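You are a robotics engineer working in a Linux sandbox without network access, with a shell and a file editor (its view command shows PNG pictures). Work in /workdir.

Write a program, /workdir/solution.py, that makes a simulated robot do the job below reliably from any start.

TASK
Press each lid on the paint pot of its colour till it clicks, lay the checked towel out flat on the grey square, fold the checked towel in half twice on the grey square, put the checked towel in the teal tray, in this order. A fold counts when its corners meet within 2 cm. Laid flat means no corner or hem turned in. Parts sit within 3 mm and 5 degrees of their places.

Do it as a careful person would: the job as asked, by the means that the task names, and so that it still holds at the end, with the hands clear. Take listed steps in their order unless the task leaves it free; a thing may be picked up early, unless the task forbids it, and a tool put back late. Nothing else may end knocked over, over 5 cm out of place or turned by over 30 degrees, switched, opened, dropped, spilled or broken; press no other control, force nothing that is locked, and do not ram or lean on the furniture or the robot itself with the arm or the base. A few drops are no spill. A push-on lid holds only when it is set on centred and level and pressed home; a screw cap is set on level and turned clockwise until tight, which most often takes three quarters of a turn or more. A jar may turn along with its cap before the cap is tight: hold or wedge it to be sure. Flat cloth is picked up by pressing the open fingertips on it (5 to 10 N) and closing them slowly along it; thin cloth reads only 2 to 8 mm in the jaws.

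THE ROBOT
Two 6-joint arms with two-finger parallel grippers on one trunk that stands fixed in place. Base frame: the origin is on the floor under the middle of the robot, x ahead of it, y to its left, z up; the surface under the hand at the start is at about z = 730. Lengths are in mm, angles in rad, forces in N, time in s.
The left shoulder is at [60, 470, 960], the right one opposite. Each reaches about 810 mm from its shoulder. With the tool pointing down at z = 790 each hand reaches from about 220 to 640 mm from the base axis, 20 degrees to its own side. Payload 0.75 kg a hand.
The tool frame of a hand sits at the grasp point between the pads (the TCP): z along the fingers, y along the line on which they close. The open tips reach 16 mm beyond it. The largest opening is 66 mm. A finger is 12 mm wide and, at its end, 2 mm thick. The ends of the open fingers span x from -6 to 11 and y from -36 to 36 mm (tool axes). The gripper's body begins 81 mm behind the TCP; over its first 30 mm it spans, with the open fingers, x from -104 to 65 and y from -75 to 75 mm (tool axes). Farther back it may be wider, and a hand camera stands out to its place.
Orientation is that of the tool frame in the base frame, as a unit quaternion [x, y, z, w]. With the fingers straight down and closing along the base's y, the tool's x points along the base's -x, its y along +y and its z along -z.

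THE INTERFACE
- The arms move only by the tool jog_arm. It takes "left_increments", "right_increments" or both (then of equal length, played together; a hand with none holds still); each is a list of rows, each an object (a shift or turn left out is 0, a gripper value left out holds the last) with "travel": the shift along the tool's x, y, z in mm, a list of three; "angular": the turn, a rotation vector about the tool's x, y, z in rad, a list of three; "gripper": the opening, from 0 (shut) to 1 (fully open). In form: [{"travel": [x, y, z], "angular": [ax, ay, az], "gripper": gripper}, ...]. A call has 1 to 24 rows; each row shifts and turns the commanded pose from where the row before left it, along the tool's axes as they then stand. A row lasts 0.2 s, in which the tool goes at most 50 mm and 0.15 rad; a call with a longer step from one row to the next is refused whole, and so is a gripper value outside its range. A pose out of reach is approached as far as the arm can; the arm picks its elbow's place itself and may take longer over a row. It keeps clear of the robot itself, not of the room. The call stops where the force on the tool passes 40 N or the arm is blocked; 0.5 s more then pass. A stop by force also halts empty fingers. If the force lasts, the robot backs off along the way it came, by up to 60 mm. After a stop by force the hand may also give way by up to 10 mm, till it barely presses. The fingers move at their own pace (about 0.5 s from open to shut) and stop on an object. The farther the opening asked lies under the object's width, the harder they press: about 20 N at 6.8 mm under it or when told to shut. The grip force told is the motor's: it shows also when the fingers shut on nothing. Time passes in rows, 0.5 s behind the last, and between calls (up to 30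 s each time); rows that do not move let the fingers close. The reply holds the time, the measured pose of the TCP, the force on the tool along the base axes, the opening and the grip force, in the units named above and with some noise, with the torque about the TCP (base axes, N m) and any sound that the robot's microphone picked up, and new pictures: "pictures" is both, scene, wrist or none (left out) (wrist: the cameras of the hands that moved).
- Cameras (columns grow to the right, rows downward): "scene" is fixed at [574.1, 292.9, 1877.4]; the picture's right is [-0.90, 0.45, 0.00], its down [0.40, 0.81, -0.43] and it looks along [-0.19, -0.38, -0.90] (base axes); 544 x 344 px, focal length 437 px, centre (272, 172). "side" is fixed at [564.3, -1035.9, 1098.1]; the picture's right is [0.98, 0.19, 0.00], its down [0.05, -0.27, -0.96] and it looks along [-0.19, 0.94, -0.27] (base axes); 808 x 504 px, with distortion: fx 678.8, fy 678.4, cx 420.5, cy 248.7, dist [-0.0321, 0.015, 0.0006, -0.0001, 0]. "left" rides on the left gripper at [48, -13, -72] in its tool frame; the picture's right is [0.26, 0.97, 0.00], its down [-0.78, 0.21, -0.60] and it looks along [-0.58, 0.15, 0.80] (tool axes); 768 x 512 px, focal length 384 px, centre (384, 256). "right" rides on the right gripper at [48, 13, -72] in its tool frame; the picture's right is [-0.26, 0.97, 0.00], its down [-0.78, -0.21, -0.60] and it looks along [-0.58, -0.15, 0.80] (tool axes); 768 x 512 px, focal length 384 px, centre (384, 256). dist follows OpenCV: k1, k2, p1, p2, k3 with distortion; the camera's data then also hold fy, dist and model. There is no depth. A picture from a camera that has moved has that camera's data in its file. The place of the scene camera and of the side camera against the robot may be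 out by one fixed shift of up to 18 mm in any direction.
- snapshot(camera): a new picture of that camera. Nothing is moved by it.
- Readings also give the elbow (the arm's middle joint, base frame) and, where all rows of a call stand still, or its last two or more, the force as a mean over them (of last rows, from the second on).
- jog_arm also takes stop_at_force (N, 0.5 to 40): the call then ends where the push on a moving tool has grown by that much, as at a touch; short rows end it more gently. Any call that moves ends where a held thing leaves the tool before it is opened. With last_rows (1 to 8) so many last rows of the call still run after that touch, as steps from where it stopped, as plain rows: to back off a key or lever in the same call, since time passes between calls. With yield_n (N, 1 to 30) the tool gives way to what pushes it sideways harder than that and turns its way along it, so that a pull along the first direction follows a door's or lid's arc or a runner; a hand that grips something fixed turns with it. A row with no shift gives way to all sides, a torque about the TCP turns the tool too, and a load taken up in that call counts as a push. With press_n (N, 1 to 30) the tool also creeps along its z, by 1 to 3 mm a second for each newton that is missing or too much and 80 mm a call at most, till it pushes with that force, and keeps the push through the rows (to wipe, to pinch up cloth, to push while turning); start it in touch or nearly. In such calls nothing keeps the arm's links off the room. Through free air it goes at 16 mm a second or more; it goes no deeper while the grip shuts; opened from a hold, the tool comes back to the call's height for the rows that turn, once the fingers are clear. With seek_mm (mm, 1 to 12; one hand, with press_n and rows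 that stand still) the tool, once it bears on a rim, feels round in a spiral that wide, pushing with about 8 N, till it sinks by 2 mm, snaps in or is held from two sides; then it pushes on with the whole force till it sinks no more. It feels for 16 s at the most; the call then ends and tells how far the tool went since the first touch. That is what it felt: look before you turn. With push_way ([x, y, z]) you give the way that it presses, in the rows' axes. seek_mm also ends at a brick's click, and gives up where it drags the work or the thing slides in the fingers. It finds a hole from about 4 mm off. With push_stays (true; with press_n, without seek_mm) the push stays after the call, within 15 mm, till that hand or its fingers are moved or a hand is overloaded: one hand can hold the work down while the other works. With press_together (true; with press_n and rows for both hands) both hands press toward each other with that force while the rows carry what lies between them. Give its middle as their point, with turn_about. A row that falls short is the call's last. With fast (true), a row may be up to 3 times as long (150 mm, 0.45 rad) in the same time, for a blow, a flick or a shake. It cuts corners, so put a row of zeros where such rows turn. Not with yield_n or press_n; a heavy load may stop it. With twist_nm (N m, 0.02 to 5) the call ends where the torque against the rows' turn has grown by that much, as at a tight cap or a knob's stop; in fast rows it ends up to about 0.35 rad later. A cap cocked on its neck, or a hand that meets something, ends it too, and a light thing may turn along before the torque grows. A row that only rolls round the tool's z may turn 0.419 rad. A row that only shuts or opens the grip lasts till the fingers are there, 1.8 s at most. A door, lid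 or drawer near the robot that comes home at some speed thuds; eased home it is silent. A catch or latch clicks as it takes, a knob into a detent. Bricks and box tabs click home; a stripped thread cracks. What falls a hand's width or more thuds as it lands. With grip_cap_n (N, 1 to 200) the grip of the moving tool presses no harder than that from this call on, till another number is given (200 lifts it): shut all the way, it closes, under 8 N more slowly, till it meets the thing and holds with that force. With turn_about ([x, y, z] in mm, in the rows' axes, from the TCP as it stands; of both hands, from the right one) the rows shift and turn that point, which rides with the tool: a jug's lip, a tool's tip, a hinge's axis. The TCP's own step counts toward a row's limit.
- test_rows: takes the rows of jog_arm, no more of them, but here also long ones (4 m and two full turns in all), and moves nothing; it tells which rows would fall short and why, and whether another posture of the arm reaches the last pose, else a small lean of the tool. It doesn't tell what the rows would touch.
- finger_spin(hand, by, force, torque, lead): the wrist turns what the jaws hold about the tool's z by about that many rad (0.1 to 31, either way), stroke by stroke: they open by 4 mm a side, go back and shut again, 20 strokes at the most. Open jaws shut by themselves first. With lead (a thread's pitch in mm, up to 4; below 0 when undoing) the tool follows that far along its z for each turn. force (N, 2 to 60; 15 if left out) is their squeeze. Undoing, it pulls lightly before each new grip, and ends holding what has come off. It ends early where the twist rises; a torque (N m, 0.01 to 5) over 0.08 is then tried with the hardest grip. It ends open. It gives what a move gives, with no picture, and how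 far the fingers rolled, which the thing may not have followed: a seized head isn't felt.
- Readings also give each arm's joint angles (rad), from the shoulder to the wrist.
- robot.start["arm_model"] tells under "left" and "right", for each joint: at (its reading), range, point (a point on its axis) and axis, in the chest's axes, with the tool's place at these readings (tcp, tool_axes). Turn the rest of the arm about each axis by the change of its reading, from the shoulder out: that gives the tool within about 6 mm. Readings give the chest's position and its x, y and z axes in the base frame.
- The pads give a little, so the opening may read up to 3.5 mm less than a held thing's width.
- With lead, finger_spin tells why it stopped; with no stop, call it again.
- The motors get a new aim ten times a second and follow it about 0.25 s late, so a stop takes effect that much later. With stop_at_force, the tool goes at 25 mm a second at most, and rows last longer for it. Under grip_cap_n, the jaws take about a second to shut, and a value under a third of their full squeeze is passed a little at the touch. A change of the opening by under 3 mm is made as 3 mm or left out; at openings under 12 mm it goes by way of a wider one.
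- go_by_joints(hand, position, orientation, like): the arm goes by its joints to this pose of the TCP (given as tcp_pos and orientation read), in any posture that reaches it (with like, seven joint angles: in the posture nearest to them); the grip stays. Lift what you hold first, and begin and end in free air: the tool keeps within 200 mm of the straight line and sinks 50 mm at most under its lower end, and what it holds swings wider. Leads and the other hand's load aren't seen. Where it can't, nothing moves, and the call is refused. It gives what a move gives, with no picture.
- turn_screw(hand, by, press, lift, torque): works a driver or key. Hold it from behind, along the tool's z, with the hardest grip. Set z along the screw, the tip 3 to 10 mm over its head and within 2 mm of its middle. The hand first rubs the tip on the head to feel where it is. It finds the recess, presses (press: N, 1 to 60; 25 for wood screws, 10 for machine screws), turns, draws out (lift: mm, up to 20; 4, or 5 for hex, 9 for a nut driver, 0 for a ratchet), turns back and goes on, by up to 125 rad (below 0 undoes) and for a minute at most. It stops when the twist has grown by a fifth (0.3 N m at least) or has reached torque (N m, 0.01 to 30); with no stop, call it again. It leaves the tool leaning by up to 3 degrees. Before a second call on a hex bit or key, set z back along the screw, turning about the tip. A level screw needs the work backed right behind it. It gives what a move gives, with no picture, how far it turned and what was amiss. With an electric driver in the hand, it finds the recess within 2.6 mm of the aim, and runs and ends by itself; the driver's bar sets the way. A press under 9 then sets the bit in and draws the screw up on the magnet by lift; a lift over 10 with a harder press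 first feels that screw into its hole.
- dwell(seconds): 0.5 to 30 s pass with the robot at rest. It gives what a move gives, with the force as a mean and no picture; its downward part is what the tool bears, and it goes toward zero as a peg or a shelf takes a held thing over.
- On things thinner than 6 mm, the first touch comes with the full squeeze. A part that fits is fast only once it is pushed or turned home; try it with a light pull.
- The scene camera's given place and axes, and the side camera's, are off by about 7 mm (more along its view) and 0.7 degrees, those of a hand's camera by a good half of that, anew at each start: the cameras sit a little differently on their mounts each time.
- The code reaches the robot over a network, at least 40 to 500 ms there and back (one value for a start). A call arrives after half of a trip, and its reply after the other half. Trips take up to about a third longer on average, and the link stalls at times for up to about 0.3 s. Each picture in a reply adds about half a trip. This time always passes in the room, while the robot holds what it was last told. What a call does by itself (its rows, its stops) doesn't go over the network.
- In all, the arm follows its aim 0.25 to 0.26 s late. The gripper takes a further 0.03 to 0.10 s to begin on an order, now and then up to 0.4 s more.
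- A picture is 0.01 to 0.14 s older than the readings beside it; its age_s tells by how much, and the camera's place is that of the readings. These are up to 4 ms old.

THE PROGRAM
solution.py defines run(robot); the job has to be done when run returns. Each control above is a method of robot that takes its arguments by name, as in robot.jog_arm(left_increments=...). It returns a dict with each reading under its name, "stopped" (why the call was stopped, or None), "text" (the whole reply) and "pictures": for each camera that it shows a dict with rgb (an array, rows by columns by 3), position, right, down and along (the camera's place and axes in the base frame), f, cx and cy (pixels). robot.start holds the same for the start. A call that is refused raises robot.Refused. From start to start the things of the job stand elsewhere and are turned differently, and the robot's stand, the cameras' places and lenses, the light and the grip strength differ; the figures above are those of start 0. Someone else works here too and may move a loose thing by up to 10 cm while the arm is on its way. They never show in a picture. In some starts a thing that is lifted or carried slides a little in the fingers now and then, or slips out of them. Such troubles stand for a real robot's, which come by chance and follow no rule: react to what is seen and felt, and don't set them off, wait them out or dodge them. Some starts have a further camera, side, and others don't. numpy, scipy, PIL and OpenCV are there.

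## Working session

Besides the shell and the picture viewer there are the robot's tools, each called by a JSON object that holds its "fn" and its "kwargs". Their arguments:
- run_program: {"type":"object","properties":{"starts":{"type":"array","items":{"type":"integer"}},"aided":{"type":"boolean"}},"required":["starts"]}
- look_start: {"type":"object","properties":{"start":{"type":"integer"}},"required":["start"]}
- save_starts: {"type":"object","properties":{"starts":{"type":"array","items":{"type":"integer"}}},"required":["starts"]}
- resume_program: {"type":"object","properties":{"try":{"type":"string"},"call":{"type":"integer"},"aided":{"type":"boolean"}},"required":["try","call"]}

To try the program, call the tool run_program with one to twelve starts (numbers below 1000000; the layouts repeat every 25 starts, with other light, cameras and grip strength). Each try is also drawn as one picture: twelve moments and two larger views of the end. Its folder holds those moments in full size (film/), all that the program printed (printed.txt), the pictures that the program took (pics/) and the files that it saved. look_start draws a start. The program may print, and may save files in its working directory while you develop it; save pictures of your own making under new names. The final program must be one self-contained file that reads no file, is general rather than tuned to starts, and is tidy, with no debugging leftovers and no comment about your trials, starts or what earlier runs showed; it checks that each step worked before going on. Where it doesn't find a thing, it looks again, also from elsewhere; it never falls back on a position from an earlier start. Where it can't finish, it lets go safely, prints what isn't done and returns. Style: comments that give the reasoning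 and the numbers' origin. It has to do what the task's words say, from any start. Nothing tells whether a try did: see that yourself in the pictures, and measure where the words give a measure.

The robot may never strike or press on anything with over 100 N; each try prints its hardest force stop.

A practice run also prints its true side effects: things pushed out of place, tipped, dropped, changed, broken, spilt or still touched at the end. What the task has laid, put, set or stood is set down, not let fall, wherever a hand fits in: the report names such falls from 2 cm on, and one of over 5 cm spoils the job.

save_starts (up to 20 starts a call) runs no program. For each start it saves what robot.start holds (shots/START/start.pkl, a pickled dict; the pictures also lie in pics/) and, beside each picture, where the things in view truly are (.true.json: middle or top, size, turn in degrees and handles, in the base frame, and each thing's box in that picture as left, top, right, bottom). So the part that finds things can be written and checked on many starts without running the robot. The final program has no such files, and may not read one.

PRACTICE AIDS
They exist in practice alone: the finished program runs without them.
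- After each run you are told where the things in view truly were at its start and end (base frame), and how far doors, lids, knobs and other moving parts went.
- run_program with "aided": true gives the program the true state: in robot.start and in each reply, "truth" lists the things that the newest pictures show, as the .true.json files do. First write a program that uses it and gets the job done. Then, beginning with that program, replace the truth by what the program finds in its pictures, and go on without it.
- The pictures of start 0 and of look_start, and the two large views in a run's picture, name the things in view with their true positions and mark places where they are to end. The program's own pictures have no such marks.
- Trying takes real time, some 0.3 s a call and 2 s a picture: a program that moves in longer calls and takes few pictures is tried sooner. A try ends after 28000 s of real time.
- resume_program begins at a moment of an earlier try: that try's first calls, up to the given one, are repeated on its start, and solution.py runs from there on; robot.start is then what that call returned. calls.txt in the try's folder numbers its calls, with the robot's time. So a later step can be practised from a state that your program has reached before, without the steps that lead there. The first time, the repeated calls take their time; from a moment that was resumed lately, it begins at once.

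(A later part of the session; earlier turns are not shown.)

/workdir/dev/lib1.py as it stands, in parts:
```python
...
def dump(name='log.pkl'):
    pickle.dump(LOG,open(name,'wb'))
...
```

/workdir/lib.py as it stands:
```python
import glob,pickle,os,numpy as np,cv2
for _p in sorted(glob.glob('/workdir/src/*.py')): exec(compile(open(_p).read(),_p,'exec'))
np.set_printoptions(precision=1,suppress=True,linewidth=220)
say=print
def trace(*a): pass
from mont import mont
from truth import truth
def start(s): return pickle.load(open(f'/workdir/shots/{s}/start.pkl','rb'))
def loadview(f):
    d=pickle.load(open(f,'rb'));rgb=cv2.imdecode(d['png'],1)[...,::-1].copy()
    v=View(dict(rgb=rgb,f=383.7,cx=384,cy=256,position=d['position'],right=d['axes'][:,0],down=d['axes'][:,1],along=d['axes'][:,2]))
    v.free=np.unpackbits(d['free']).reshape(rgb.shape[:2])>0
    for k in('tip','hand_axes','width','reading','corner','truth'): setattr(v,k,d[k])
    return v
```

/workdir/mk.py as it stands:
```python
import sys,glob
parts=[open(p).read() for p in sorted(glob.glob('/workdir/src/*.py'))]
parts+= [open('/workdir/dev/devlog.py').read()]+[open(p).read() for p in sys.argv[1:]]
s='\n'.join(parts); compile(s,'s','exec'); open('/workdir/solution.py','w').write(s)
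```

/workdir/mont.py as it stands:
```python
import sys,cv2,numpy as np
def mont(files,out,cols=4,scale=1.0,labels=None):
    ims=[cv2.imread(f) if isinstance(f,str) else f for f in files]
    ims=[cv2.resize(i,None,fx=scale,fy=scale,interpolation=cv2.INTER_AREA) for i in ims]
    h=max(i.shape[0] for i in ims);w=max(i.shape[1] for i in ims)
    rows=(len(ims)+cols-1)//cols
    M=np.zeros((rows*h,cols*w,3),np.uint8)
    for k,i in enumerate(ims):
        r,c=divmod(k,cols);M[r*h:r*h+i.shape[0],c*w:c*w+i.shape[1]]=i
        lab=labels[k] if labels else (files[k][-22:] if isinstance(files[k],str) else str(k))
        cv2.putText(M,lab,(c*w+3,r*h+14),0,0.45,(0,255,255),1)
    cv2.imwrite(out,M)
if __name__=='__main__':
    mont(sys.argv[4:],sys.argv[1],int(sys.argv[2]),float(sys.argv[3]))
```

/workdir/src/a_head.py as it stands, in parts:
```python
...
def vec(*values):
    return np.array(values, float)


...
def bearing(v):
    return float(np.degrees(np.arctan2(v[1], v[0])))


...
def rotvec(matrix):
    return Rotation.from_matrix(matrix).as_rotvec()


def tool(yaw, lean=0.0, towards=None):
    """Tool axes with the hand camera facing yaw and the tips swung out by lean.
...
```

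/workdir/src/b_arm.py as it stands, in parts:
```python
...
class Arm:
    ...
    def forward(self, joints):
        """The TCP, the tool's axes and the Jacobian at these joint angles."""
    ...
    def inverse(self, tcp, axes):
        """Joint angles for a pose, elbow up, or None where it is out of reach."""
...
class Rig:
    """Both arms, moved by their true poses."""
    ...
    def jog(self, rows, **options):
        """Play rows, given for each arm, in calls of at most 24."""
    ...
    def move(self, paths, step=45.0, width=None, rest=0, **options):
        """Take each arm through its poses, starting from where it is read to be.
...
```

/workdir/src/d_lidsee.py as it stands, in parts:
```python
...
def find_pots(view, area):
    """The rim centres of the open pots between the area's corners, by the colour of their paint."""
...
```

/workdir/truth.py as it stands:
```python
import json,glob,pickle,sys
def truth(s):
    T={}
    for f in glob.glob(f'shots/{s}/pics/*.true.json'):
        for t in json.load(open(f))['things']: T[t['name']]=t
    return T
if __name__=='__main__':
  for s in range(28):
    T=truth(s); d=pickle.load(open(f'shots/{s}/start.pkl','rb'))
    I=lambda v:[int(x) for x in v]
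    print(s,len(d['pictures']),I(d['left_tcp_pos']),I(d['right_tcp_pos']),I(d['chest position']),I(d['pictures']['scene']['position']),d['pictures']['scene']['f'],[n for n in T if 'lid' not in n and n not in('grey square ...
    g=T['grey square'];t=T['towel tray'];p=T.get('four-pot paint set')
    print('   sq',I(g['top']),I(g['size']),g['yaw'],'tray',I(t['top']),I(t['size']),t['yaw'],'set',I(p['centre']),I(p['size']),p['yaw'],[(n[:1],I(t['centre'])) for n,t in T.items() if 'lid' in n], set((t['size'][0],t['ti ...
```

```bash
cd /workdir; sed -n '/^STATE/,$p' runs/009_start9/log.txt | cut -c1-260 | head -150
```

```text
STATE 20 {'corner': [233.46, -82.96], 'left': [-0.01214, -0.00201, -7e-05, 0.04069, -0.02552, 0.01122, -0.00414, -0.00205, -1e-05, -1.49227, -1.08613, -2.51094, -0.19097, 3.82351, 0.52959], 'right': [0.00686, 0.00116, -0.00572, -0.04329, -0.02673, 0.02285, -0.
#21 run r t=47/64 [ 389.3 -281.4  973.8] roll -0.9 lean 1 F [4 3 0] w 0.0 22.9 
#22 run/look r t=48/68 [ 389.  -281.7  973.9] roll -1.0 lean 1 F [5 2 0] w 0.0 24.0 
{} {'blue': array([ 270.8, -420.1,  741. ]), 'yellow': array([ 253.1, -357. ,  741. ]), 'purple': array([ 321.6, -332.9,  741. ])}
#23 run r t=52/72 [ 578.5 -414.5  987.1] roll 0.8 lean 1 F [-8  0 -2] w 0.0 23.9 
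#24 run/look r t=53/74 [ 578.6 -414.9  987.2] roll 0.8 lean 1 F [-5  0 -2] w 0.0 23.2 
{} {'blue': array([ 270.8, -420.1,  741. ]), 'yellow': array([ 253.1, -357. ,  741. ]), 'purple': array([ 321.6, -332.9,  741. ]), 'orange': array([ 499.6, -496.3,  741. ])}
#25 run r t=55/77 [ 338.7 -414.5  978.9] roll 0.1 lean 0 F [4 1 1] w 0.0 23.4 
#26 run/look r t=56/79 [ 337.1 -414.8  978.2] roll 0.1 lean 1 F [3 1 1] w 0.0 24.0 
{'blue': array([ 341.9, -480.2,  771. ]), 'yellow': array([ 395.7, -483.4,  771. ])} {'blue': array([ 270.8, -420.1,  741. ]), 'yellow': array([ 253.1, -357. ,  741. ]), 'purple': array([ 321.3, -333.3,  741. ]), 'orange': array([ 366.6, -408. ,  741. ])}
#27 run r t=59/83 [ 276.1 -418.6  792.4] roll -0.0 lean 2 F [2 0 2] w 51.9 0.1 
#28 run/look r t=60/85 [ 276.  -418.6  790.2] roll -0.0 lean 2 F [2 0 2] w 51.9 0.0 
lid blue [ 270.2 -419.3  741. ] 0.7083333333333334
#29 run r t=61/86 [ 271.6 -419.   748.6] roll -0.0 lean 0 F [ 2 -1  2] w 51.9 0.0 
#30 run/settle r t=62/87 [ 270.3 -419.1  747.2] roll -0.3 lean 0 F [1 0 2] w 51.9 0.2 
#31 run r t=63/89 [ 268.  -418.4  734.1] roll 0.3 lean 1 F [0 0 2] w 51.9 0.1 
#32 run/settle r t=64/90 [ 269.8 -418.9  733.8] roll 0.2 lean 0 F [1 1 2] w 51.9 0.0 
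#33 run/grip r t=66/92 [ 269.6 -419.1  733.6] roll 0.2 lean 0 F [-1  0  2] w 32.8 30.4 
held guess [-0.5 -0.3 -7.4]
#34 run r t=67/94 [ 262.1 -421.8  802.7] roll -0.2 lean 2 F [-1  0 -3] w 32.8 30.0 
#35 run/look r t=68/96 [ 262.1 -421.7  803.7] roll -0.2 lean 2 F [ 0  0 -4] w 32.8 29.7 
held xy [-0.3  0.2 -7.4] 0.5972222222222222
held xyz [-1.5 -0.2 -4.6] 0.5972222222222222
#36 run r t=70/98 [ 343.7 -477.6  811.8] roll 0.3 lean 1 F [-4 -1  0] w 32.8 29.7 
#37 run/look r t=71/101 [ 344.1 -477.7  811.5] roll 0.3 lean 1 F [-3  1  1] w 32.8 29.7 
pot [ 341.9 -480.2  771. ] {'blue': array([ 341.8, -479.8,  771. ])}
held xy [ 1.   0.6 -7.4] 0.3611111111111111
GOAL [ 341.5 -480.   779.6]
#38 run r t=72/104 [ 349.  -480.1  782.4] roll 0.2 lean 1 F [1 0 2] w 32.8 30.3 
#39 run/settle r t=73/106 [ 342.5 -479.9  778.7] roll 0.1 lean 0 F [1 0 1] w 32.8 30.2 
#40 run/settle r t=74/108 [ 342.  -479.9  778.5] roll 0.1 lean 0 F [1 0 0] w 32.8 30.4 
#41 run/settle r t=75/109 [ 338.6 -479.7  778.5] roll -0.2 lean 1 F [2 0 0] w 32.8 29.8 
#42 run/settle r t=76/110 [ 338.5 -478.6  778.4] roll 0.2 lean 1 F [ 1 -1  0] w 32.8 30.2 
#43 run/settle r t=77/112 [ 338.7 -479.5  778.4] roll 0.2 lean 1 F [-1  1  0] w 32.8 30.0 
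#44 run/settle r t=78/113 [ 339.3 -481.   778.7] roll -0.2 lean 0 F [0 0 0] w 32.8 29.4 
#45 run/look r t=79/115 [ 339.7 -480.8  778.8] roll -0.1 lean 0 F [ 0 -1 -1] w 32.8 30.3 
#46 run r t=80/119 [ 345.1 -480.7  774.2] roll -0.2 lean 1 F [0 0 2] w 32.8 30.2 stopped in row 6 (right hand): the force on the tool changed by as much as was asked; the 
time_s: 80.5
left_tcp_pos: [384.5, 316.4, 1009.1]
left_orientation: [0.182, 0.966, 0.06, -0.171]
left_ft_force: [2.1, -1.2, -0.9]
left_wrist_torque: [0.0, 0.06, -0.05]
left_gripper_width: 66.1
left_grip_force: 0.0
left_joint angles: [0.456, 0.255, 0.0, 1.45, -0.024, 1.803, 0.08]
left_elbow: [179.9, 
#47 run/look r t=81/122 [ 344.9 -480.7  774.3] roll -0.2 lean 1 F [0 1 2] w 32.8 30.3 
#48 run r t=85/127 [ 350.9 -480.8  766.4] roll -0.2 lean 2 F [-4  0 22] w 32.8 29.6 
time_s: 84.6
left_tcp_pos: [384.3, 316.5, 1008.8]
left_orientation: [0.182, 0.966, 0.06, -0.172]
left_ft_force: [0.7, -0.3, 0.4]
left_mean force: [1.13, -0.49, 0.59]
left_wrist_torque: [0.01, 0.06, 0.02]
left_gripper_width: 66.1
left_grip_force: 0.1
left_joint angles: [0.456, 0.255, 0.0, 1.452, -0.026, 1.803, 0.08]
left_elbow: [179.9, 411.1, 1234.9]
right_tcp_pos: [348.8, -483.4, 781.6]
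right_orientation: [0.029, 1.0, 0.01, 0.005]
right_ft_force: [-4.5, 0.0, 22.4]
right_mean force: [-4.43, -0.8, 19.07]
right_wrist_torque: [0.03, 0.22, 0.02]
right_gripper_width: 32.8
right_grip_force: 29.6
right_joint angles: [-0.061, 0.244, 0.0, 2.346, 0.04, 0.545, -0.038]
right_elbow: [190.0, -477.9, 1236.9]
right joints allow a turn about the tool's z of: [2.967, -2.967]
chest position: [-0.3, 0.2, 960.0]
chest axes: [[1.0, 0.0, 0.0003], [0.0, 1.0, -0.0003], [-0.0003, 0.0003, 1.0]]
#49 run/look r t=85/130 [ 351.1 -480.8  766.3] roll -0.2 lean 2 F [-4 -1 22] w 32.8 30.3 
#50 run/grip r t=87/131 [ 348.5 -480.7  759.2] roll -0.0 lean 2 F [ 1 -1  1] w 49.9 0.0 
#51 run r t=88/133 [ 332.3 -479.1  804.5] roll -0.1 lean 2 F [ 0  0 -3] w 49.9 0.1 
#52 run/look r t=89/135 [ 333.1 -478.7  805. ] roll -0.1 lean 2 F [-1 -1 -3] w 49.9 0.0 
on pot [(array([ 7.7, -0.4,  3. ]), np.float64(0.2361111111111111)), (array([ 28.6, -10.2, -59.9]), np.float64(0.5833333333333334))]
#53 run/grip r t=90/137 [ 333.7 -478.7  806.1] roll -0.1 lean 2 F [ 1 -1 -2] w 9.9 0.2 
#54 run r t=91/138 [ 346.5 -479.3  798.9] roll 0.0 lean 1 F [0 0 2] w 9.9 0.1 
#55 run/settle r t=92/139 [ 344.5 -479.2  791. ] roll 0.0 lean 0 F [0 1 2] w 9.9 0.0 
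#56 run/settle r t=93/140 [ 342.9 -479.6  789. ] roll -0.1 lean 0 F [1 0 1] w 9.9 0.1 
#57 run r t=95/143 [ 343.1 -480.3  766.3] roll 0.4 lean 0 F [-1  1  3] w 9.6 0.0 stopped in row 8 (right hand): the force on the tool changed by as much as was asked; the 
#58 run r t=97/145 [ 346.6 -480.2  766.7] roll 0.4 lean 1 F [0 1 6] w 9.6 0.0 stopped in row 5 (right hand): the force on the tool passed its limit at 40 N (the reading
time_s: 97.3
left_tcp_pos: [384.4, 316.1, 1009.2]
left_orientation: [0.183, 0.966, 0.061, -0.171]
left_ft_force: [0.0, 0.4, -0.2]
left_mean force: [-0.36, 0.17, -0.17]
left_wrist_torque: [-0.05, 0.02, 0.01]
left_gripper_width: 66.1
left_grip_force: 0.1
left_joint angles: [0.457, 0.255, 0.0, 1.45, -0.026, 1.803, 0.082]
left_elbow: [179.0, 411.1, 1234.8]
right_tcp_pos: [345.0, -482.7, 782.1]
right_orientation: [0.028, 0.999, 0.016, -0.005]
right_ft_force: [-0.4, 0.9, 6.3]
right_mean force: [-7.13, 0.17, 19.53]
right_wrist_torque: [-0.05, -0.08, 0.01]
right_gripper_width: 9.6
right_grip_force: 0.0
right_joint angles: [-0.066, 0.243, 0.0, 2.346, 0.058, 0.565, -0.059]
right_elbow: [189.8, -479.1, 1237.3]
right joints allow a turn about the tool's z of: [3.142, -2.967]
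chest position: [0.0, 0.0, 960.0]
chest axes: [[1.0, 0.0, 0.0001], [0.0, 1.0, -0.0002], [-0.0001, 0.0002, 1.0]]
stops so far: 1, the hardest at 40 N
stopped in row 5 (right hand): the force on the tool passed its limit at 40 N (the readings are from after the stop); the commanded pose is now the measured one
#59 run r t=99/148 [ 335.9 -480.1  856.1] roll 0.1 lean 1 F [ 0  1 -2] w 49.9 0.0 
#60 run/look r t=100/150 [ 336.3 -480.   857. ] roll 0.1 lean 1 F [ 0  0 -3] w 49.9 0.1 
#61 run r t=102/152 [ 263.7 -356.5  793.8] roll -1.1 lean 2 F [2 1 1] w 52.8 0.0 
#62 run/look r t=103/153 [ 263.1 -356.7  791.4] roll -1.0 lean 2 F [1 0 2] w 52.8 0.0 
lid yellow [ 253.3 -356.8  741. ] 0.7916666666666666
#63 run r t=104/155 [ 255.4 -356.3  749.8] roll -0.1 lean 0 F [1 1 2] w 52.8 0.0 
#64 run/settle r t=105/156 [ 252.8 -356.   746.9] roll -0.1 lean 0 F [1 0 1] w 52.8 0.0 
#65 run r t=106/157 [ 251.8 -356.9  733.7] roll -0.2 lean 0 F [1 0 1] w 52.8 0.1 
#66 run/settle r t=107/158 [ 252.1 -356.3  733.8] roll 0.4 lean 0 F [0 1 2] w 52.8 0.0 
#67 run/grip r t=109/160 [ 252.9 -356.1  733.5] roll 0.4 lean 0 F [0 1 2] w 33.1 29.9 
held guess [-0.1 -0.7 -7.5]
#68 run r t=110/162 [ 245.9 -361.4  802.4] roll -0.1 lean 2 F [-1  0 -3] w 33.1 29.9 
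#69 run/look r t=111/164 [ 246.2 -361.1  803.6] roll -0.1 lean 2 F [ 0  1 -3] w 33.1 30.1 
held xy [ 0.   0.1 -7.5] 0.5277777777777778
held xyz [-1.2 -0.3 -4.7] 0.625
#70 run r t=113/167 [ 395.7 -478.8  811.7] roll 0.8 lean 1 F [-2  0  1] w 33.1 30.0 
#71 run/look r t=114/169 [ 396.2 -479.   811.2] roll 0.8 lean 1 F [-2  0  1] w 33.1 30.2 
pot [ 395.7 -483.4  771. ] {}
held xy [ 0.6  0.7 -7.5] 0.5972222222222222
GOAL [ 397.7 -483.5  779.5]
#72 run r t=116/172 [ 399.6 -482.4  780.7] roll 0.6 lean 1 F [-3  0  3] w 33.1 30.3 
#73 run/settle r t=117/174 [ 400.  -486.   779.6] roll -0.4 lean 0 F [-2 -1  0] w 33.1 29.8 
#74 run/settle r t=118/175 [ 399.8 -483.6  779.6] roll -0.2 lean 0 F [2 0 1] w 33.1 30.1 
#75 run/settle r t=118/177 [ 398.1 -482.5  778.6] roll 0.2 lean 0 F [ 2 -2  1] w 33.1 30.3 
#76 run/settle r t=119/178 [ 396.5 -482.3  777.9] roll 0.2 lean 0 F [3 1 0] w 33.1 29.7 
#77 run/settle r t=120/180 [ 396.1 -483.3  777.8] roll -0.1 lean 0 F [ 2 -1  0] w 33.1 29.8 
#78 run/settle r t=121/181 [ 395.9 -483.3  777.7] roll -0.1 lean 0 F [ 2  0 -1] w 33.1 30.0 
#79 run/look r t=122/184 [ 395.7 -483.3  777.7] roll -0.1 lean 0 F [ 2  0 -1] w 33.1 30.0 
#80 run r t=124/188 [ 400.8 -483.4  774.4] roll -0.0 lean 1 F [-1  0  4] w 33.1 29.9 stopped in row 6 (right hand): the force on the tool changed by as much as was asked; the 
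time_s: 124.2
left_tcp_pos: [384.6, 316.1, 1009.2]
left_orientation: [0.183, 0.966, 0.061, -0.171]
left_ft_force: [0.1, 0.2, -1.0]
left_wrist_torque: [0.03, 0.0, -0.04]
left_gripper_width: 66.1
left_grip_force: 0.1
left_joint angles: [0.457, 0.255, 0.0, 1.449, -0.026, 1.805, 0.082]
left_elbow: [179.
#81 run/look r t=125/190 [ 400.7 -483.3  774.6] roll -0.0 lean 1 F [-2  1  2] w 33.1 29.9 
#82 run r t=128/196 [ 405.5 -483.1  764.4] roll -0.0 lean 2 F [-7  0 24] w 33.1 29.8 
time_s: 128.3
left_tcp_pos: [384.6, 316.1, 1009.2]
left_orientation: [0.183, 0.966, 0.061, -0.171]
left_ft_force: [0.8, 0.1, 0.6]
left_mean force: [0.06, -0.09, -0.1]
```

View /workdir/runs/009_start9/film.png

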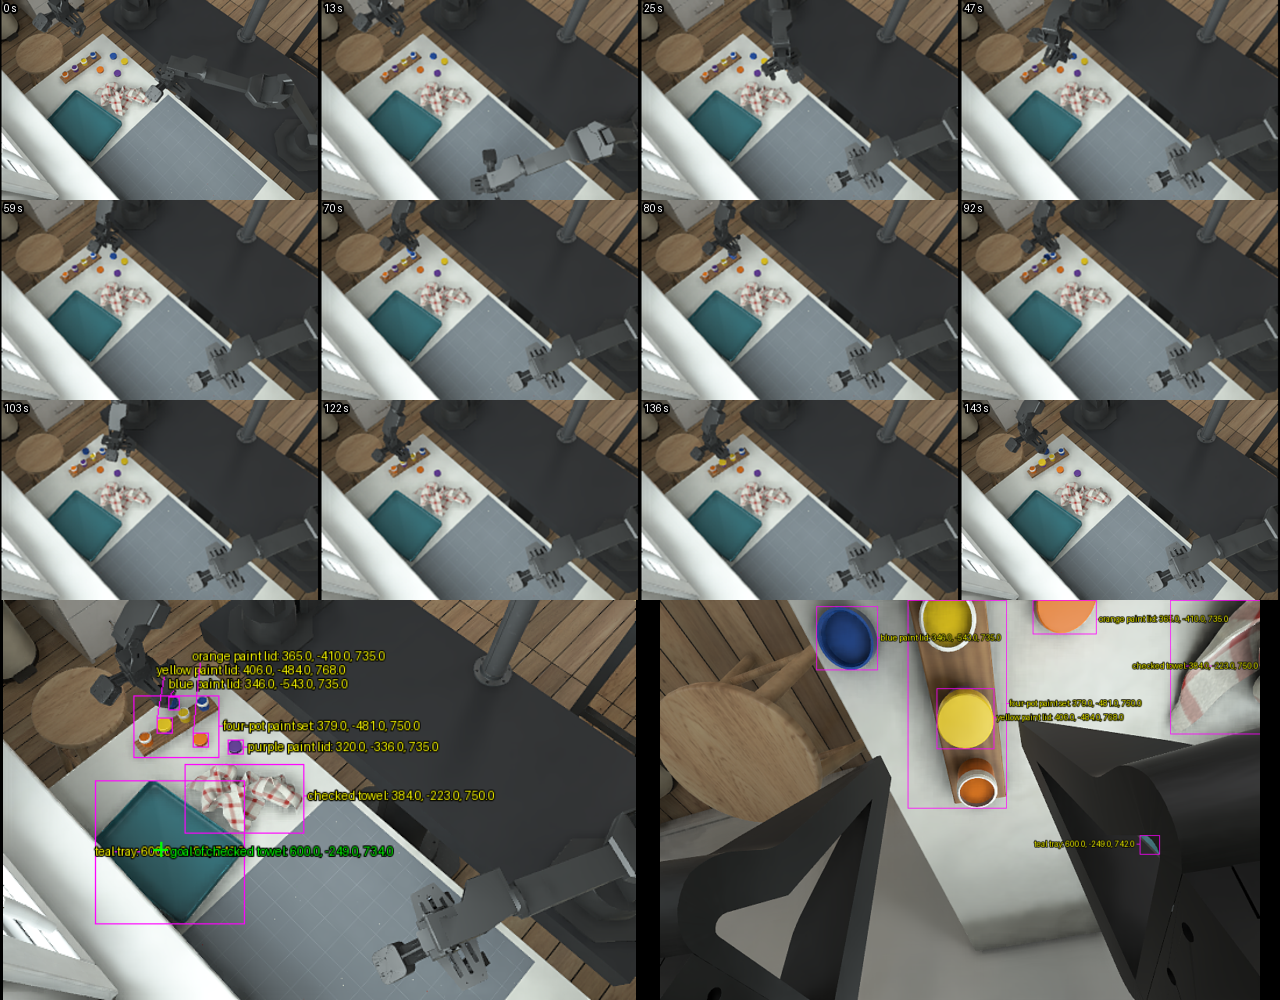

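```bash
cd /workdir; F='^(time_s|left_|right_[a-z]|right joints|chest)'; sed -n '/^#82/,$p' runs/009_start9/log.txt | grep -vE "$F" | cut -c1-230; echo; sed -n '/^#21/,$p' runs/009_start3/log.txt | grep -vE "$F" | cut -c1-200 | grep -v look
```

```text
#82 run r t=128/196 [ 405.5 -483.1  764.4] roll -0.0 lean 2 F [-7  0 24] w 33.1 29.8 
stops so far: 1, the hardest at 40 N
#83 run/look r t=129/198 [ 405.6 -483.1  764.4] roll -0.0 lean 2 F [-6  1 23] w 33.1 30.1 
#84 run/grip r t=130/200 [ 405.2 -483.2  759.1] roll -0.0 lean 2 F [1 0 2] w 50.2 0.0 
#85 run r t=132/201 [ 385.9 -482.4  801.4] roll 0.1 lean 2 F [ 0  0 -2] w 50.2 0.1 
#86 run/look r t=132/203 [ 386.3 -482.2  802.2] roll 0.1 lean 2 F [-1  0 -3] w 50.2 0.1 
on pot [(array([8.4, 1.4, 3. ]), np.float64(1.0)), (array([8.1, 1.5, 3.6]), np.float64(1.0))]
#87 run/grip r t=134/204 [ 386.1 -482.2  802.6] roll 0.1 lean 2 F [ 0  1 -4] w 10.1 0.1 
#88 run r t=135/204 [ 401.  -483.   801.6] roll 0.1 lean 2 F [-2  0  2] w 10.1 0.0 
#89 run/settle r t=136/205 [ 397.6 -484.   791.1] roll -0.3 lean 0 F [0 1 2] w 10.1 0.1 
#90 run/settle r t=136/206 [ 397.2 -482.9  790.1] roll 0.1 lean 0 F [1 0 3] w 10.1 0.1 
#91 run r t=138/209 [ 397.7 -483.1  774.6] roll 0.1 lean 0 F [0 0 6] w 10.1 0.0 stopped in row 7 (right hand): the force on the tool changed by as much as was asked; the 
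#92 run r t=140/211 [ 400.4 -483.1  774.3] roll -0.0 lean 1 F [-1  1  7] w 10.1 0.1 stopped in row 4 (right hand): the force on the tool passed its limit at 40 N (the reading
stops so far: 2, the hardest at 40 N
stopped in row 4 (right hand): the force on the tool passed its limit at 40 N (the readings are from after the stop); the commanded pose is now the measured one
#93 run r t=142/213 [ 390.  -482.8  850.7] roll 0.0 lean 1 F [-1  0 -3] w 50.2 0.1 
#94 run/look r t=142/215 [ 390.2 -482.8  851.4] roll 0.1 lean 1 F [ 0  0 -1] w 50.2 0.1 
#95 TOWEL  [[333, -113, 731], [300, -173, 731], [474, -338, 737], [407, -223, 787]] 0.23 790.0 edges [ 68.5 239.9 142.2 143.9]

#21 run r t=48/64 [ 375.2 -177.6  968.4] roll -1.2 lean 1 F [5 4 0] w 0.0 24.8 
{} {'purple': array([ 253.5, -266.5,  741. ]), 'orange': array([ 459.7, -269.3,  741. ])}
#23 run r t=53/70 [ 567.9 -312.6  994.3] roll 2.1 lean 3 F [-7 -2 -3] w 0.0 25.0 
{'orange': array([ 518.9, -366.9,  771. ])} {'purple': array([ 253.5, -266.5,  741. ]), 'orange': array([ 459.7, -269.3,  741. ])}
#25 run r t=56/75 [ 326.  -310.4  975.3] roll -0.6 lean 1 F [3 2 1] w 0.0 24.8 
{'orange': array([ 518.9, -366.9,  771. ]), 'blue': array([ 357.7, -369.2,  771. ])} {'purple': array([ 253.5, -266.5,  741. ]), 'orange': array([ 459.7, -269.3,  741. ]), 'blue': array([ 400.2, -445.
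#27 run r t=60/80 [ 404.2 -443.8  795.3] roll 0.9 lean 2 F [0 0 2] w 52.1 0.1 
lid blue [ 398.6 -445.3  741. ] 0.7777777777777778
#29 run r t=62/85 [ 399.6 -444.5  746.9] roll 0.0 lean 0 F [ 0 -1  2] w 52.1 0.1 
#30 run/settle r t=63/86 [ 398.9 -444.4  745.8] roll 0.0 lean 0 F [3 0 1] w 52.1 0.0 
#31 run/settle r t=64/87 [ 396.9 -444.9  744.9] roll 0.1 lean 0 F [ 2  1 -1] w 52.1 0.0 
#32 run/settle r t=65/88 [ 395.2 -444.9  744.8] roll 0.1 lean 1 F [ 2  0 -2] w 52.1 0.0 
#33 run/settle r t=66/89 [ 394.7 -445.8  745. ] roll -0.3 lean 1 F [ 1  0 -2] w 52.1 0.0 
#34 run/settle r t=67/90 [ 397.4 -445.2  746.2] roll 0.0 lean 0 F [ 2  0 -2] w 52.1 0.1 
#35 run r t=68/92 [ 404.3 -444.7  746.8] roll -0.0 lean 2 F [-2 -1  2] w 52.1 0.2 
#36 run/settle r t=69/93 [ 401.2 -445.4  734.7] roll -0.1 lean 1 F [0 0 1] w 52.1 0.0 
#37 run/settle r t=70/94 [ 396.4 -445.1  732.1] roll 0.1 lean 0 F [-4  0  2] w 52.1 0.1 
#38 run/grip r t=72/96 [ 396.5 -444.9  732. ] roll -0.0 lean 1 F [-3  0  2] w 32.9 31.7 
held guess [-2.  -0.5 -9. ]
#39 run r t=73/99 [ 392.7 -445.6  796.2] roll -0.2 lean 2 F [ 0  0 -3] w 32.9 31.9 
held xy [-1.3  0.3 -9. ] 0.625
held xyz [-2.3  0.2 -7.5] 0.6527777777777778
#41 run r t=75/104 [ 363.6 -369.5  814.8] roll -0.2 lean 2 F [3 0 1] w 32.9 32.2 
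pot [ 357.7 -369.2  771. ] {'blue': array([ 356.1, -369.1,  771. ])}
held xy [-1.4  0.8 -9. ] 0.5416666666666666
GOAL [ 355.  -369.7  778. ]
#43 run r t=78/109 [ 358.  -369.2  784.3] roll -0.4 lean 1 F [0 0 2] w 32.9 32.5 
#44 run/settle r t=79/110 [ 354.2 -369.5  776.9] roll -0.1 lean 0 F [-1  0  1] w 32.9 32.0 
#45 run/settle r t=80/112 [ 352.9 -370.3  777. ] roll -0.0 lean 1 F [-2  0  1] w 32.9 32.0 
#46 run/settle r t=81/113 [ 354.6 -369.8  776.9] roll 0.0 lean 0 F [-2  0  1] w 32.9 32.1 
#47 run/settle r t=82/114 [ 354.8 -369.8  776.9] roll 0.0 lean 0 F [-3 -1  1] w 32.9 32.5 
#48 run/settle r t=82/115 [ 354.7 -369.8  776.9] roll 0.0 lean 0 F [-1  1  0] w 32.9 31.7 
#49 run/settle r t=83/117 [ 354.8 -369.7  776.9] roll 0.2 lean 0 F [ 0 -1  0] w 32.9 31.8 
#51 run r t=86/122 [ 358.2 -368.6  770.6] roll 0.3 lean 1 F [ 2  0 -2] w 32.9 32.2 stopped in row 6 (right hand): the force on the tool changed by as much as was asked; the 
#53 run r t=90/130 [ 365.2 -366.4  763.4] roll 0.3 lean 3 F [-5 -2 25] w 32.9 32.4 
#55 run/grip r t=92/135 [ 361.6 -367.8  753.8] roll 0.2 lean 2 F [0 0 2] w 50.0 0.0 
#56 run r t=94/137 [ 347.7 -370.9  801.8] roll 0.0 lean 2 F [ 1  0 -3] w 50.0 0.0 
on pot [(array([-6.8, -0.7,  3. ]), np.float64(0.2222222222222222)), (array([  9.7,   0.9, -25.5]), np.float64(0.5694444444444444))]
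#58 run/grip r t=96/139 [ 347.7 -371.2  803. ] roll 0.1 lean 2 F [ 1  0 -3] w 10.0 0.0 
#59 run r t=97/141 [ 362.9 -366.9  802.3] roll -0.2 lean 2 F [-1 -1  2] w 10.0 0.1 
#60 run/settle r t=98/142 [ 359.6 -368.3  790.6] roll 0.1 lean 1 F [1 2 1] w 10.0 0.1 
#61 run/settle r t=99/142 [ 357.3 -369.2  789.1] roll 0.1 lean 0 F [0 0 1] w 10.0 0.0 
#62 run r t=101/144 [ 355.7 -369.   770.9] roll 0.2 lean 0 F [-2  0  4] w 10.0 0.1 stopped in row 8 (right hand): the force on the tool changed by as much as was asked; the 
#63 run r t=104/149 [ 361.6 -367.2  765.9] roll 0.1 lean 2 F [-6 -2 27] w 10.0 0.3 
#64 run r t=106/152 [ 346.3 -372.   838. ] roll 0.1 lean 4 F [ 0 -1 -5] w 16.7 0.0 
#66 run r t=108/156 [ 467.9 -264.9  805.7] roll -0.5 lean 2 F [1 0 2] w 42.1 6.7 
lid orange [ 452.8 -264.7  741. ] 0.2777777777777778
#68 run r t=111/160 [ 459.6 -263.7  760.7] roll -0.1 lean 1 F [-7 -2 25] w 51.6 0.1 
#69 run/settle r t=112/162 [ 459.1 -262.1  761. ] roll -0.4 lean 2 F [0 2 2] w 51.6 0.1 stopped in row 1 (right hand): the force on the tool passed its limit at 42 N (the reading
#70 run/settle r t=113/164 [ 458.3 -261.5  761. ] roll -0.2 lean 2 F [-2  1 11] w 51.6 0.0 
#71 run/settle r t=114/165 [ 458.5 -262.7  760.1] roll -0.1 lean 1 F [-6 -2 23] w 51.6 0.1 
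#72 run/settle r t=115/166 [ 458.6 -262.9  759.7] roll -0.3 lean 2 F [-9 -3 32] w 51.8 0.0 
#73 run/settle r t=116/168 [ 458.3 -261.7  760.5] roll -0.2 lean 1 F [0 1 9] w 51.6 0.0 stopped in row 1 (right hand): the force on the tool passed its limit at 40 N (the reading
#74 run r t=118/171 [ 460.8 -261.   760. ] roll -0.3 lean 2 F [-13  -5  30] w 51.8 0.1 
#75 run/settle r t=119/173 [ 461.3 -259.2  761.4] roll -0.1 lean 3 F [-2  2  9] w 51.6 0.1 stopped in row 2 (right hand): the force on the tool passed its limit at 48 N (the reading
#76 run/settle r t=120/175 [ 460.8 -259.9  759.7] roll -0.1 lean 2 F [-14  -5  28] w 51.6 0.1 
#77 run/grip r t=121/178 [ 464.  -264.1  759.7] roll -0.5 lean 3 F [-9 -6 28] w 26.7 32.3 
held guess [11.1  4.5 18.2]
#78 run r t=122/180 [ 439.1 -270.3  769.2] roll 0.1 lean 4 F [ 2  0 -3] w 26.5 31.3 
held xy [18.9  6.5 18.2] 0.2638888888888889
held xyz [21.4  4.5 -3.1] 0.2638888888888889
#80 run r t=125/185 [ 521.1 -364.3  819. ] roll 1.0 lean 1 F [-4  0  0] w 24.6 32.2 
pot [ 518.9 -366.9  771. ] {}
held xy [17.5  6.6 18.2] 0.0
GOAL [ 538.8 -369.   805.2]
#82 run r t=127/191 [ 539.1 -365.8  808.5] roll 0.0 lean 1 F [-6 -2  0] w 24.6 32.1 
#83 run/settle r t=128/193 [ 539.2 -369.   805. ] roll -0.1 lean 0 F [-5  0  0] w 24.6 31.6 
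#85 run r t=132/200 [ 542.  -370.   783.4] roll -0.1 lean 0 F [0 0 2] w 24.3 31.7 
stops so far: 3, the hardest at 48 N
#88 run/grip r t=135/207 [ 541.8 -370.9  782. ] roll -0.2 lean 0 F [0 1 2] w 50.2 0.1 
#89 run r t=136/208 [ 515.7 -368.2  796.7] roll -0.2 lean 2 F [ 6  1 -2] w 50.2 0.2 
on pot [(array([ 2.6, -1.9,  3. ]), np.float64(0.25)), (array([-6.3, -3.7, 16.9]), np.float64(0.2638888888888889))]
#91 run/grip r t=138/211 [ 514.  -368.1  796.5] roll -0.2 lean 2 F [ 5  2 -2] w 10.0 0.1 
#92 run r t=139/212 [ 520.  -366.3  795. ] roll -0.1 lean 0 F [ 5  0 -1] w 10.0 0.0 
#93 run/settle r t=140/214 [ 520.3 -366.   792.9] roll 0.0 lean 0 F [ 5  1 -1] w 10.0 0.0 
#94 run/settle r t=141/215 [ 520.  -366.   792.7] roll 0.0 lean 0 F [ 2  1 -1] w 10.0 0.1 
#95 run/settle r t=142/216 [ 518.6 -367.4  792.7] roll 0.1 lean 0 F [-1  0  0] w 10.0 0.1 
#96 run/settle r t=143/217 [ 518.9 -368.   792.7] roll 0.1 lean 0 F [-3  0  1] w 10.0 0.0 
#97 run/settle r t=144/218 [ 519.2 -366.7  792.7] roll 0.0 lean 0 F [-2 -1  0] w 10.0 0.0 
#98 run r t=147/221 [ 520.9 -365.3  765.4] roll -0.0 lean 0 F [-1  1  0] w 10.3 0.1 stopped in row 9 (right hand): the force on the tool changed by as much as was asked; the 
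#99 run r t=150/225 [ 529.6 -363.3  764.9] roll 0.0 lean 3 F [-11  -2  28] w 10.0 0.0 
stops so far: 3, the hardest at 48 N
#100 run r t=151/227 [ 508.4 -368.6  818.2] roll 0.0 lean 4 F [ 1 -1 -2] w 50.2 0.0 
#102 TOWEL  [[270, 24, 749], [266, -66, 731], [480, -183, 731], [465, -134, 733]] 0.24 779.0 edges [ 91.9 243.9  51.3 251.5]
```

```bash
cd /workdir; cat > tmp/t10.py <<'E'
from lib import *
ims=[loadview(f).rgb[...,::-1].copy() for f in sorted(glob.glob('runs/009_start9/v*_right.pkl'))[8:]]
print([f[-13:-10] for f in sorted(glob.glob('runs/009_start9/v*_right.pkl'))[8:]])
mont([i[:400,100:668] for i in ims[:16]],'tmp/a.png',4,0.8)
E
python3 -c "exec(open('tmp/t10.py').read())"
```

```text
['028', '035', '037', '045', '047', '049', '052', '060', '062', '069', '071', '079', '081', '083', '086', '094']
```

View /workdir/tmp/a.png

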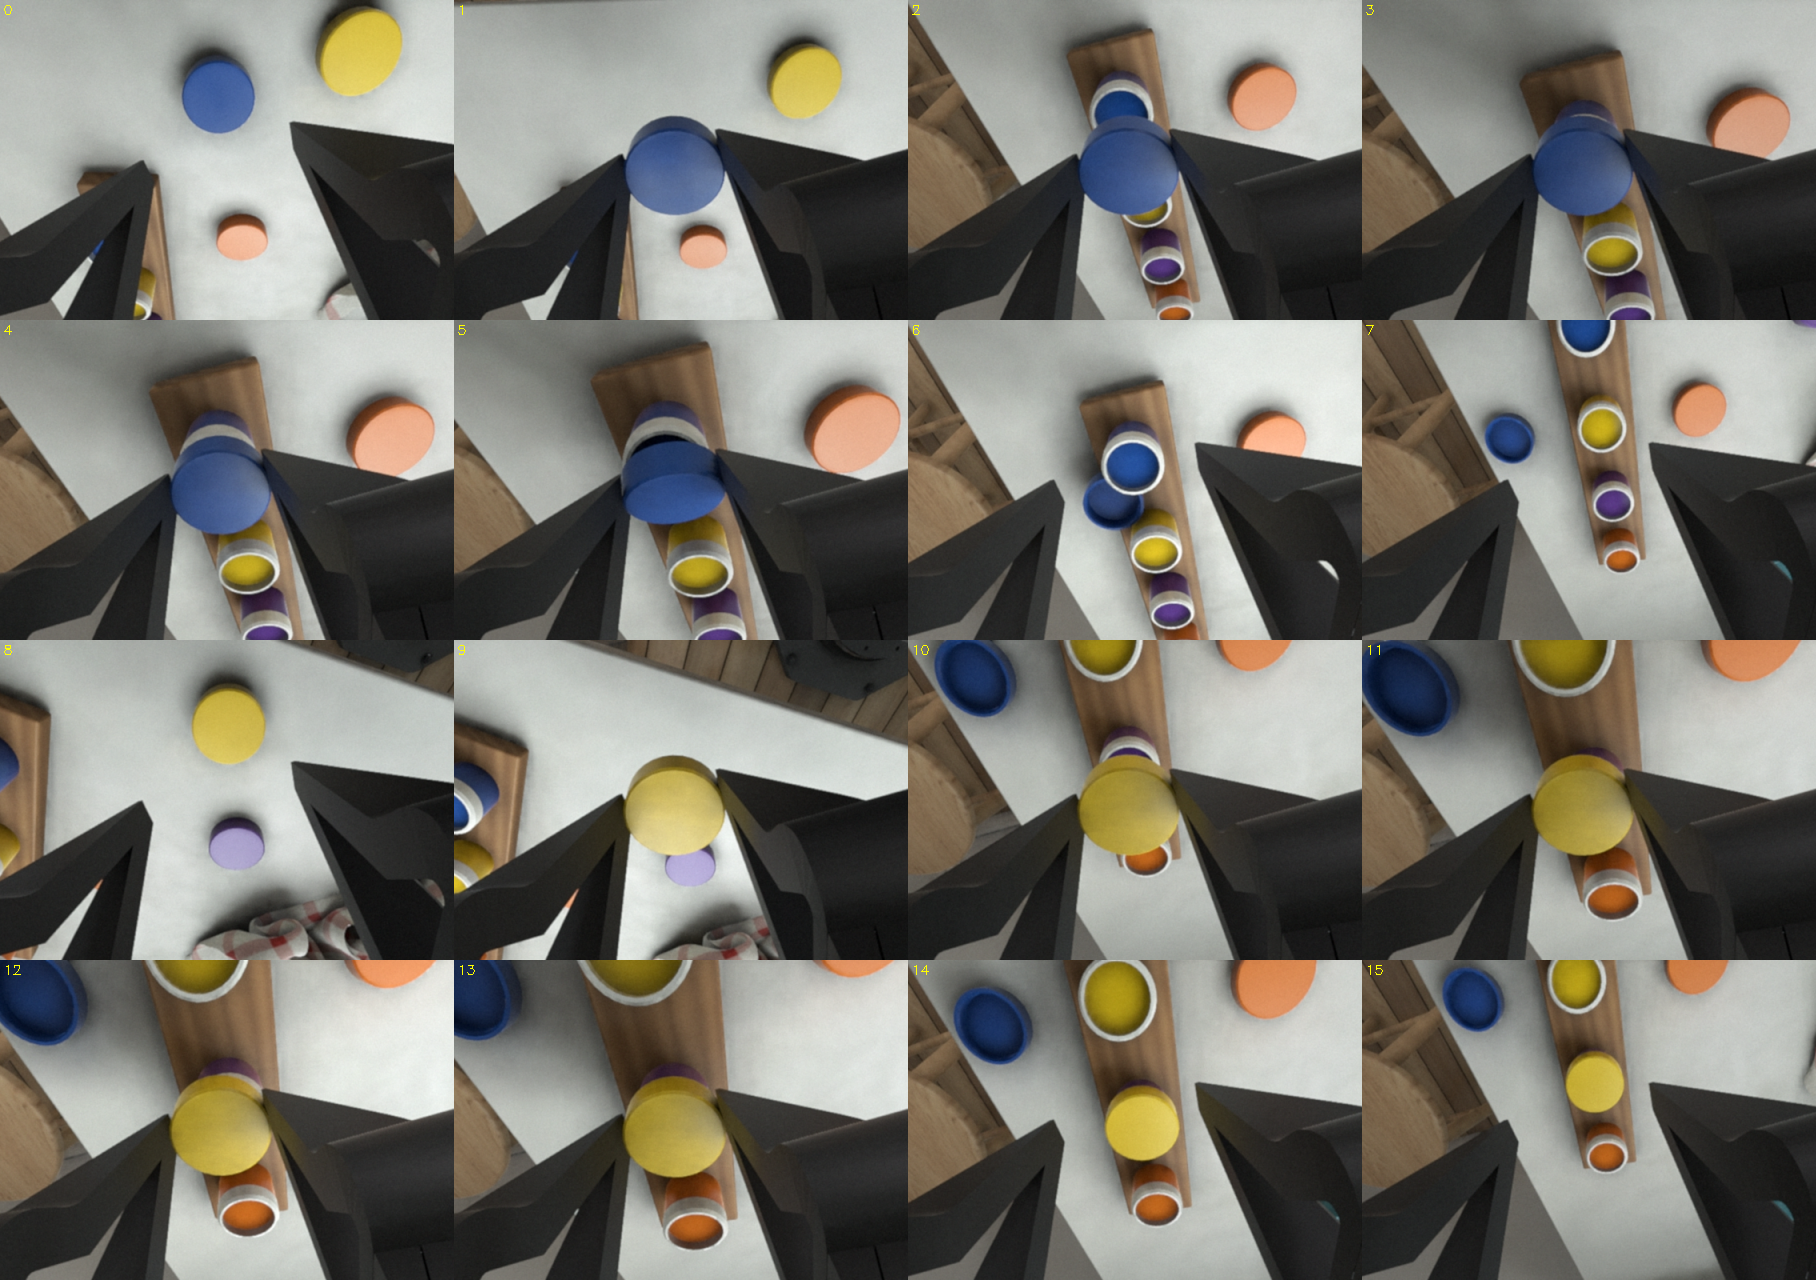

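```bash
cd /workdir; cat > tmp/t11.py <<'E'
from lib import *
for f in sorted(glob.glob('runs/009_start9/v*_right.pkl'))[8:]:
    v=loadview(f);print(f[-13:-10],{k:p[:2] for k,p in find_pots(v,(vec(250,-540),vec(550,-440))).items()})
E
python3 -c "exec(open('tmp/t11.py').read())"; grep -il -E 'click|sound' runs/009*/*.txt; head -c 600 runs/009_start9/calls.txt; sed -n '80,84p' runs/009_start9/calls.txt | cut -c1-300
cat > dev/e8.py <<'E'
def run(robot):
    rig=Rig(robot); D=[]
    for a,tip in ((rig.right,vec(340,-470,850)),(rig.right,vec(540,-400,850)),(rig.left,vec(350,200,850))):
        rig.move({a:(tip,tool(a.bearing(tip)))})
        q0=a.joints.copy(); last=0; out=[]
        for off in list(np.arange(0.4,2.1,0.4))+list(np.arange(1.6,-2.1,-0.4))+list(np.arange(-1.6,0.9,0.4))+[0.8,0.8,-1.5,-1.5,-1.5]:
            p0,R0,_=a.forward(q0+np.radians(last)); p1,R1,J=a.forward(q0+np.radians(off)); last=off
            r=rig.jog({a:[{'travel':(R0.T@(p1-p0)).tolist(),'angular':rotvec(R0.T@R1).tolist()}]})
            q=a.inverse(a.read_tcp,a.read_axes)
            W=np.r_[a.force/1000,r[a.name+'_wrist_torque']]
            out.append((r['time_s'],off,np.degrees(a.joints-q0),np.degrees(q-q0),J.T@W))
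        D.append(out)
    pickle.dump(D,open('fr.pkl','wb'))
E
python3 mk.py dev/e8.py
```

```text
028 {}
035 {}
037 {'blue': array([ 341.8, -479.8]), 'purple': array([ 448.4, -486.1]), 'orange': array([ 502.3, -489. ])}
045 {'yellow': array([ 394.4, -482.9]), 'purple': array([ 447.7, -485.8])}
047 {'yellow': array([ 394. , -482.7]), 'purple': array([ 446.9, -485.8])}
049 {'yellow': array([ 394.7, -483.1]), 'purple': array([ 447.5, -486.2])}
052 {'blue': array([ 341.5, -479.9]), 'yellow': array([ 394.9, -483. ]), 'purple': array([ 448.2, -486.1]), 'orange': array([ 501.7, -489.2])}
060 {'yellow': array([ 348.1, -472.9]), 'purple': array([ 401.4, -479.5]), 'orange': array([ 454.9, -486.2])}
062 {'blue': array([ 295.4, -463.5])}
069 {'blue': array([ 294.9, -463.5])}
071 {'orange': array([ 454.3, -486.4])}
079 {'orange': array([ 454. , -486.4])}
081 {'orange': array([ 453.7, -487.1])}
083 {'orange': array([ 456.5, -489.6])}
086 {'yellow': array([ 351.5, -475.4]), 'orange': array([ 456.8, -489. ])}
094 {'yellow': array([ 353.9, -475.5]), 'orange': array([ 459.8, -488.9])}
1 3.1 s jog_arm
2 4.0 s jog_arm
3 6.8 s jog_arm
4 7.7 s jog_arm
5 11.7 s jog_arm
6 12.6 s jog_arm
7 17.9 s jog_arm
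8 18.8 s jog_arm
9 20.9 s jog_arm
10 21.8 s jog_arm
11 24.8 s jog_arm
12 25.7 s jog_arm
13 28.8 s jog_arm
14 29.7 s jog_arm
15 34.6 s jog_arm
16 35.5 s jog_arm
17 38.7 s jog_arm
18 39.6 s jog_arm
19 41.3 s jog_arm
20 42.2 s jog_arm
21 47.4 s jog_arm
22 48.3 s jog_arm
23 51.7 s jog_arm
24 52.6 s jog_arm
25 55.3 s jog_arm
26 56.2 s jog_arm
27 59.0 s jog_arm
28 59.9 s jog_arm
29 61.3 s jog_arm
30 62.2 s jog_arm
31 63.3 s jog_arm
32 64.2 s jog_arm
33 65.8 s jog_arm
34 67.3 s jog_arm
380 124.2 s jog_arm
81 125.1 s jog_arm
82 128.3 s jog_arm
83 129.2 s jog_arm
84 130.3 s jog_arm
```

{"fn": "run_program", "kwargs": {"starts": [3,9,14]}}

```text
start 3: the program ran to its end; ended at 79 s after 84 calls; force stops 0; side effects: none; picture: runs/010_start3/film.png
truly, at the start (base frame, mm): four-pot paint set middle [448.0, -371.0, 750.0], turned -88.0 degrees; blue paint lid middle [410.0, -449.0, 735.0], turned -44.0 degrees; yellow paint lid middle [282.0, -402.0, 735.0], turned 35.0 degrees; purple paint lid middle [263.0, -271.0, 735.0], turned -177.0 degrees; orange paint lid middle [469.0, -273.0, 735.0], turned -80.0 degrees; checked towel middle [346.0, -118.0, 747.0], its own corners [[270.0, 24.0, 749.0], [266.0, -66.0, 731.0], [480.0, -183.0, 731.0], [465.0, -134.0, 733.0]], 24% lying open; grey square top [480.0, 295.0, 730.0], turned -90.0 degrees; towel tray top [622.0, -160.0, 734.0], turned -90.0 degrees; teal tray middle [622.0, -160.0, 742.0], turned -90.0 degrees
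truly, at the end (base frame, mm): four-pot paint set middle [448.0, -371.0, 750.0], turned -88.0 degrees; blue paint lid middle [410.0, -449.0, 735.0], turned -44.0 degrees; yellow paint lid middle [282.0, -402.0, 735.0], turned 35.0 degrees; purple paint lid middle [263.0, -271.0, 735.0], turned -177.0 degrees; orange paint lid middle [469.0, -273.0, 735.0], turned -80.0 degrees; checked towel middle [346.0, -118.0, 747.0], its own corners [[270.0, 24.0, 749.0], [266.0, -66.0, 731.0], [480.0, -183.0, 731.0], [465.0, -134.0, 733.0]], 24% lying open; grey square top [480.0, 295.0, 730.0], turned -90.0 degrees; towel tray top [622.0, -160.0, 734.0], turned -90.0 degrees; teal tray middle [622.0, -160.0, 742.0], turned -90.0 degrees

start 9: the program ran to its end; ended at 79 s after 84 calls; force stops 0; side effects: none; picture: runs/010_start9/film.png
truly, at the start (base frame, mm): four-pot paint set middle [422.0, -487.0, 750.0], turned -93.0 degrees; blue paint lid middle [269.0, -422.0, 735.0], turned 26.0 degrees; yellow paint lid middle [251.0, -360.0, 735.0], turned 175.0 degrees; purple paint lid middle [320.0, -336.0, 735.0], turned 146.0 degrees; orange paint lid middle [365.0, -410.0, 735.0], turned -167.0 degrees; checked towel middle [384.0, -223.0, 750.0], its own corners [[333.0, -113.0, 731.0], [300.0, -173.0, 731.0], [474.0, -338.0, 737.0], [407.0, -223.0, 787.0]], 23% lying open; grey square top [480.0, 195.0, 730.0], turned -90.0 degrees; towel tray top [600.0, -249.0, 734.0], turned -82.0 degrees; teal tray middle [600.0, -249.0, 742.0], turned -82.0 degrees
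truly, at the end (base frame, mm): four-pot paint set middle [422.0, -487.0, 750.0], turned -93.0 degrees; blue paint lid middle [269.0, -422.0, 735.0], turned 26.0 degrees; yellow paint lid middle [251.0, -360.0, 735.0], turned 175.0 degrees; purple paint lid middle [320.0, -336.0, 735.0], turned 146.0 degrees; orange paint lid middle [365.0, -410.0, 735.0], turned -167.0 degrees; checked towel middle [384.0, -223.0, 750.0], its own corners [[333.0, -113.0, 731.0], [300.0, -173.0, 731.0], [474.0, -338.0, 737.0], [407.0, -223.0, 787.0]], 23% lying open; grey square top [480.0, 195.0, 730.0], turned -90.0 degrees; towel tray top [600.0, -249.0, 734.0], turned -82.0 degrees; teal tray middle [600.0, -249.0, 742.0], turned -82.0 degrees; yellow t-shirt middle [447.0, 599.0, 782.0], its own corners (two of the hem, then the upper outer ends) [[544.0, 630.0, 779.0], [541.0, 566.0, 785.0], [475.0, 544.0, 780.0], [468.0, 655.0, 780.0]], the middle of its top edge [546.0, 600.0, 777.0], 27% lying open; folded yellow t-shirt middle [465.0, 593.0, 760.0], turned -89.0 degrees; folded yellow t-shirt middle [460.0, 597.0, 740.0], turned -91.0 degrees

start 14: the program ran to its end; ended at 68 s after 84 calls; force stops 0; side effects: none; picture: runs/010_start14/film.png
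truly, at the start (base frame, mm): four-pot paint set middle [411.0, -523.0, 750.0], turned -87.0 degrees; blue paint lid middle [469.0, -427.0, 735.0], turned 21.0 degrees; yellow paint lid middle [356.0, -430.0, 735.0], turned -168.0 degrees; purple paint lid middle [290.0, -451.0, 735.0], turned -146.0 degrees; orange paint lid middle [586.0, -454.0, 735.0], turned 126.0 degrees; checked towel middle [315.0, -229.0, 753.0], its own corners [[273.0, -120.0, 731.0], [234.0, -178.0, 734.0], [425.0, -334.0, 735.0], [308.0, -215.0, 749.0]], 20% lying open; grey square top [480.0, 195.0, 730.0], turned -90.0 degrees; towel tray top [588.0, -218.0, 734.0], turned -95.0 degrees; teal tray middle [588.0, -218.0, 742.0], turned -95.0 degrees
truly, at the end (base frame, mm): four-pot paint set middle [411.0, -523.0, 750.0], turned -87.0 degrees; blue paint lid middle [469.0, -427.0, 735.0], turned 21.0 degrees; yellow paint lid middle [356.0, -430.0, 735.0], turned -168.0 degrees; purple paint lid middle [290.0, -451.0, 735.0], turned -146.0 degrees; orange paint lid middle [586.0, -454.0, 735.0], turned 126.0 degrees; checked towel middle [315.0, -229.0, 753.0], its own corners [[273.0, -120.0, 731.0], [234.0, -178.0, 734.0], [425.0, -334.0, 735.0], [308.0, -215.0, 749.0]], 20% lying open; grey square top [480.0, 195.0, 730.0], turned -90.0 degrees; towel tray top [588.0, -218.0, 734.0], turned -95.0 degrees; teal tray middle [588.0, -218.0, 742.0], turned -95.0 degrees; yellow t-shirt middle [447.0, 599.0, 782.0], its own corners (two of the hem, then the upper outer ends) [[544.0, 630.0, 779.0], [541.0, 566.0, 785.0], [475.0, 544.0, 780.0], [468.0, 655.0, 780.0]], the middle of its top edge [546.0, 600.0, 777.0], 27% lying open; folded yellow t-shirt middle [465.0, 593.0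, 760.0], turned -89.0 degrees; folded yellow t-shirt middle [460.0, 597.0, 740.0], turned -91.0 degrees
```

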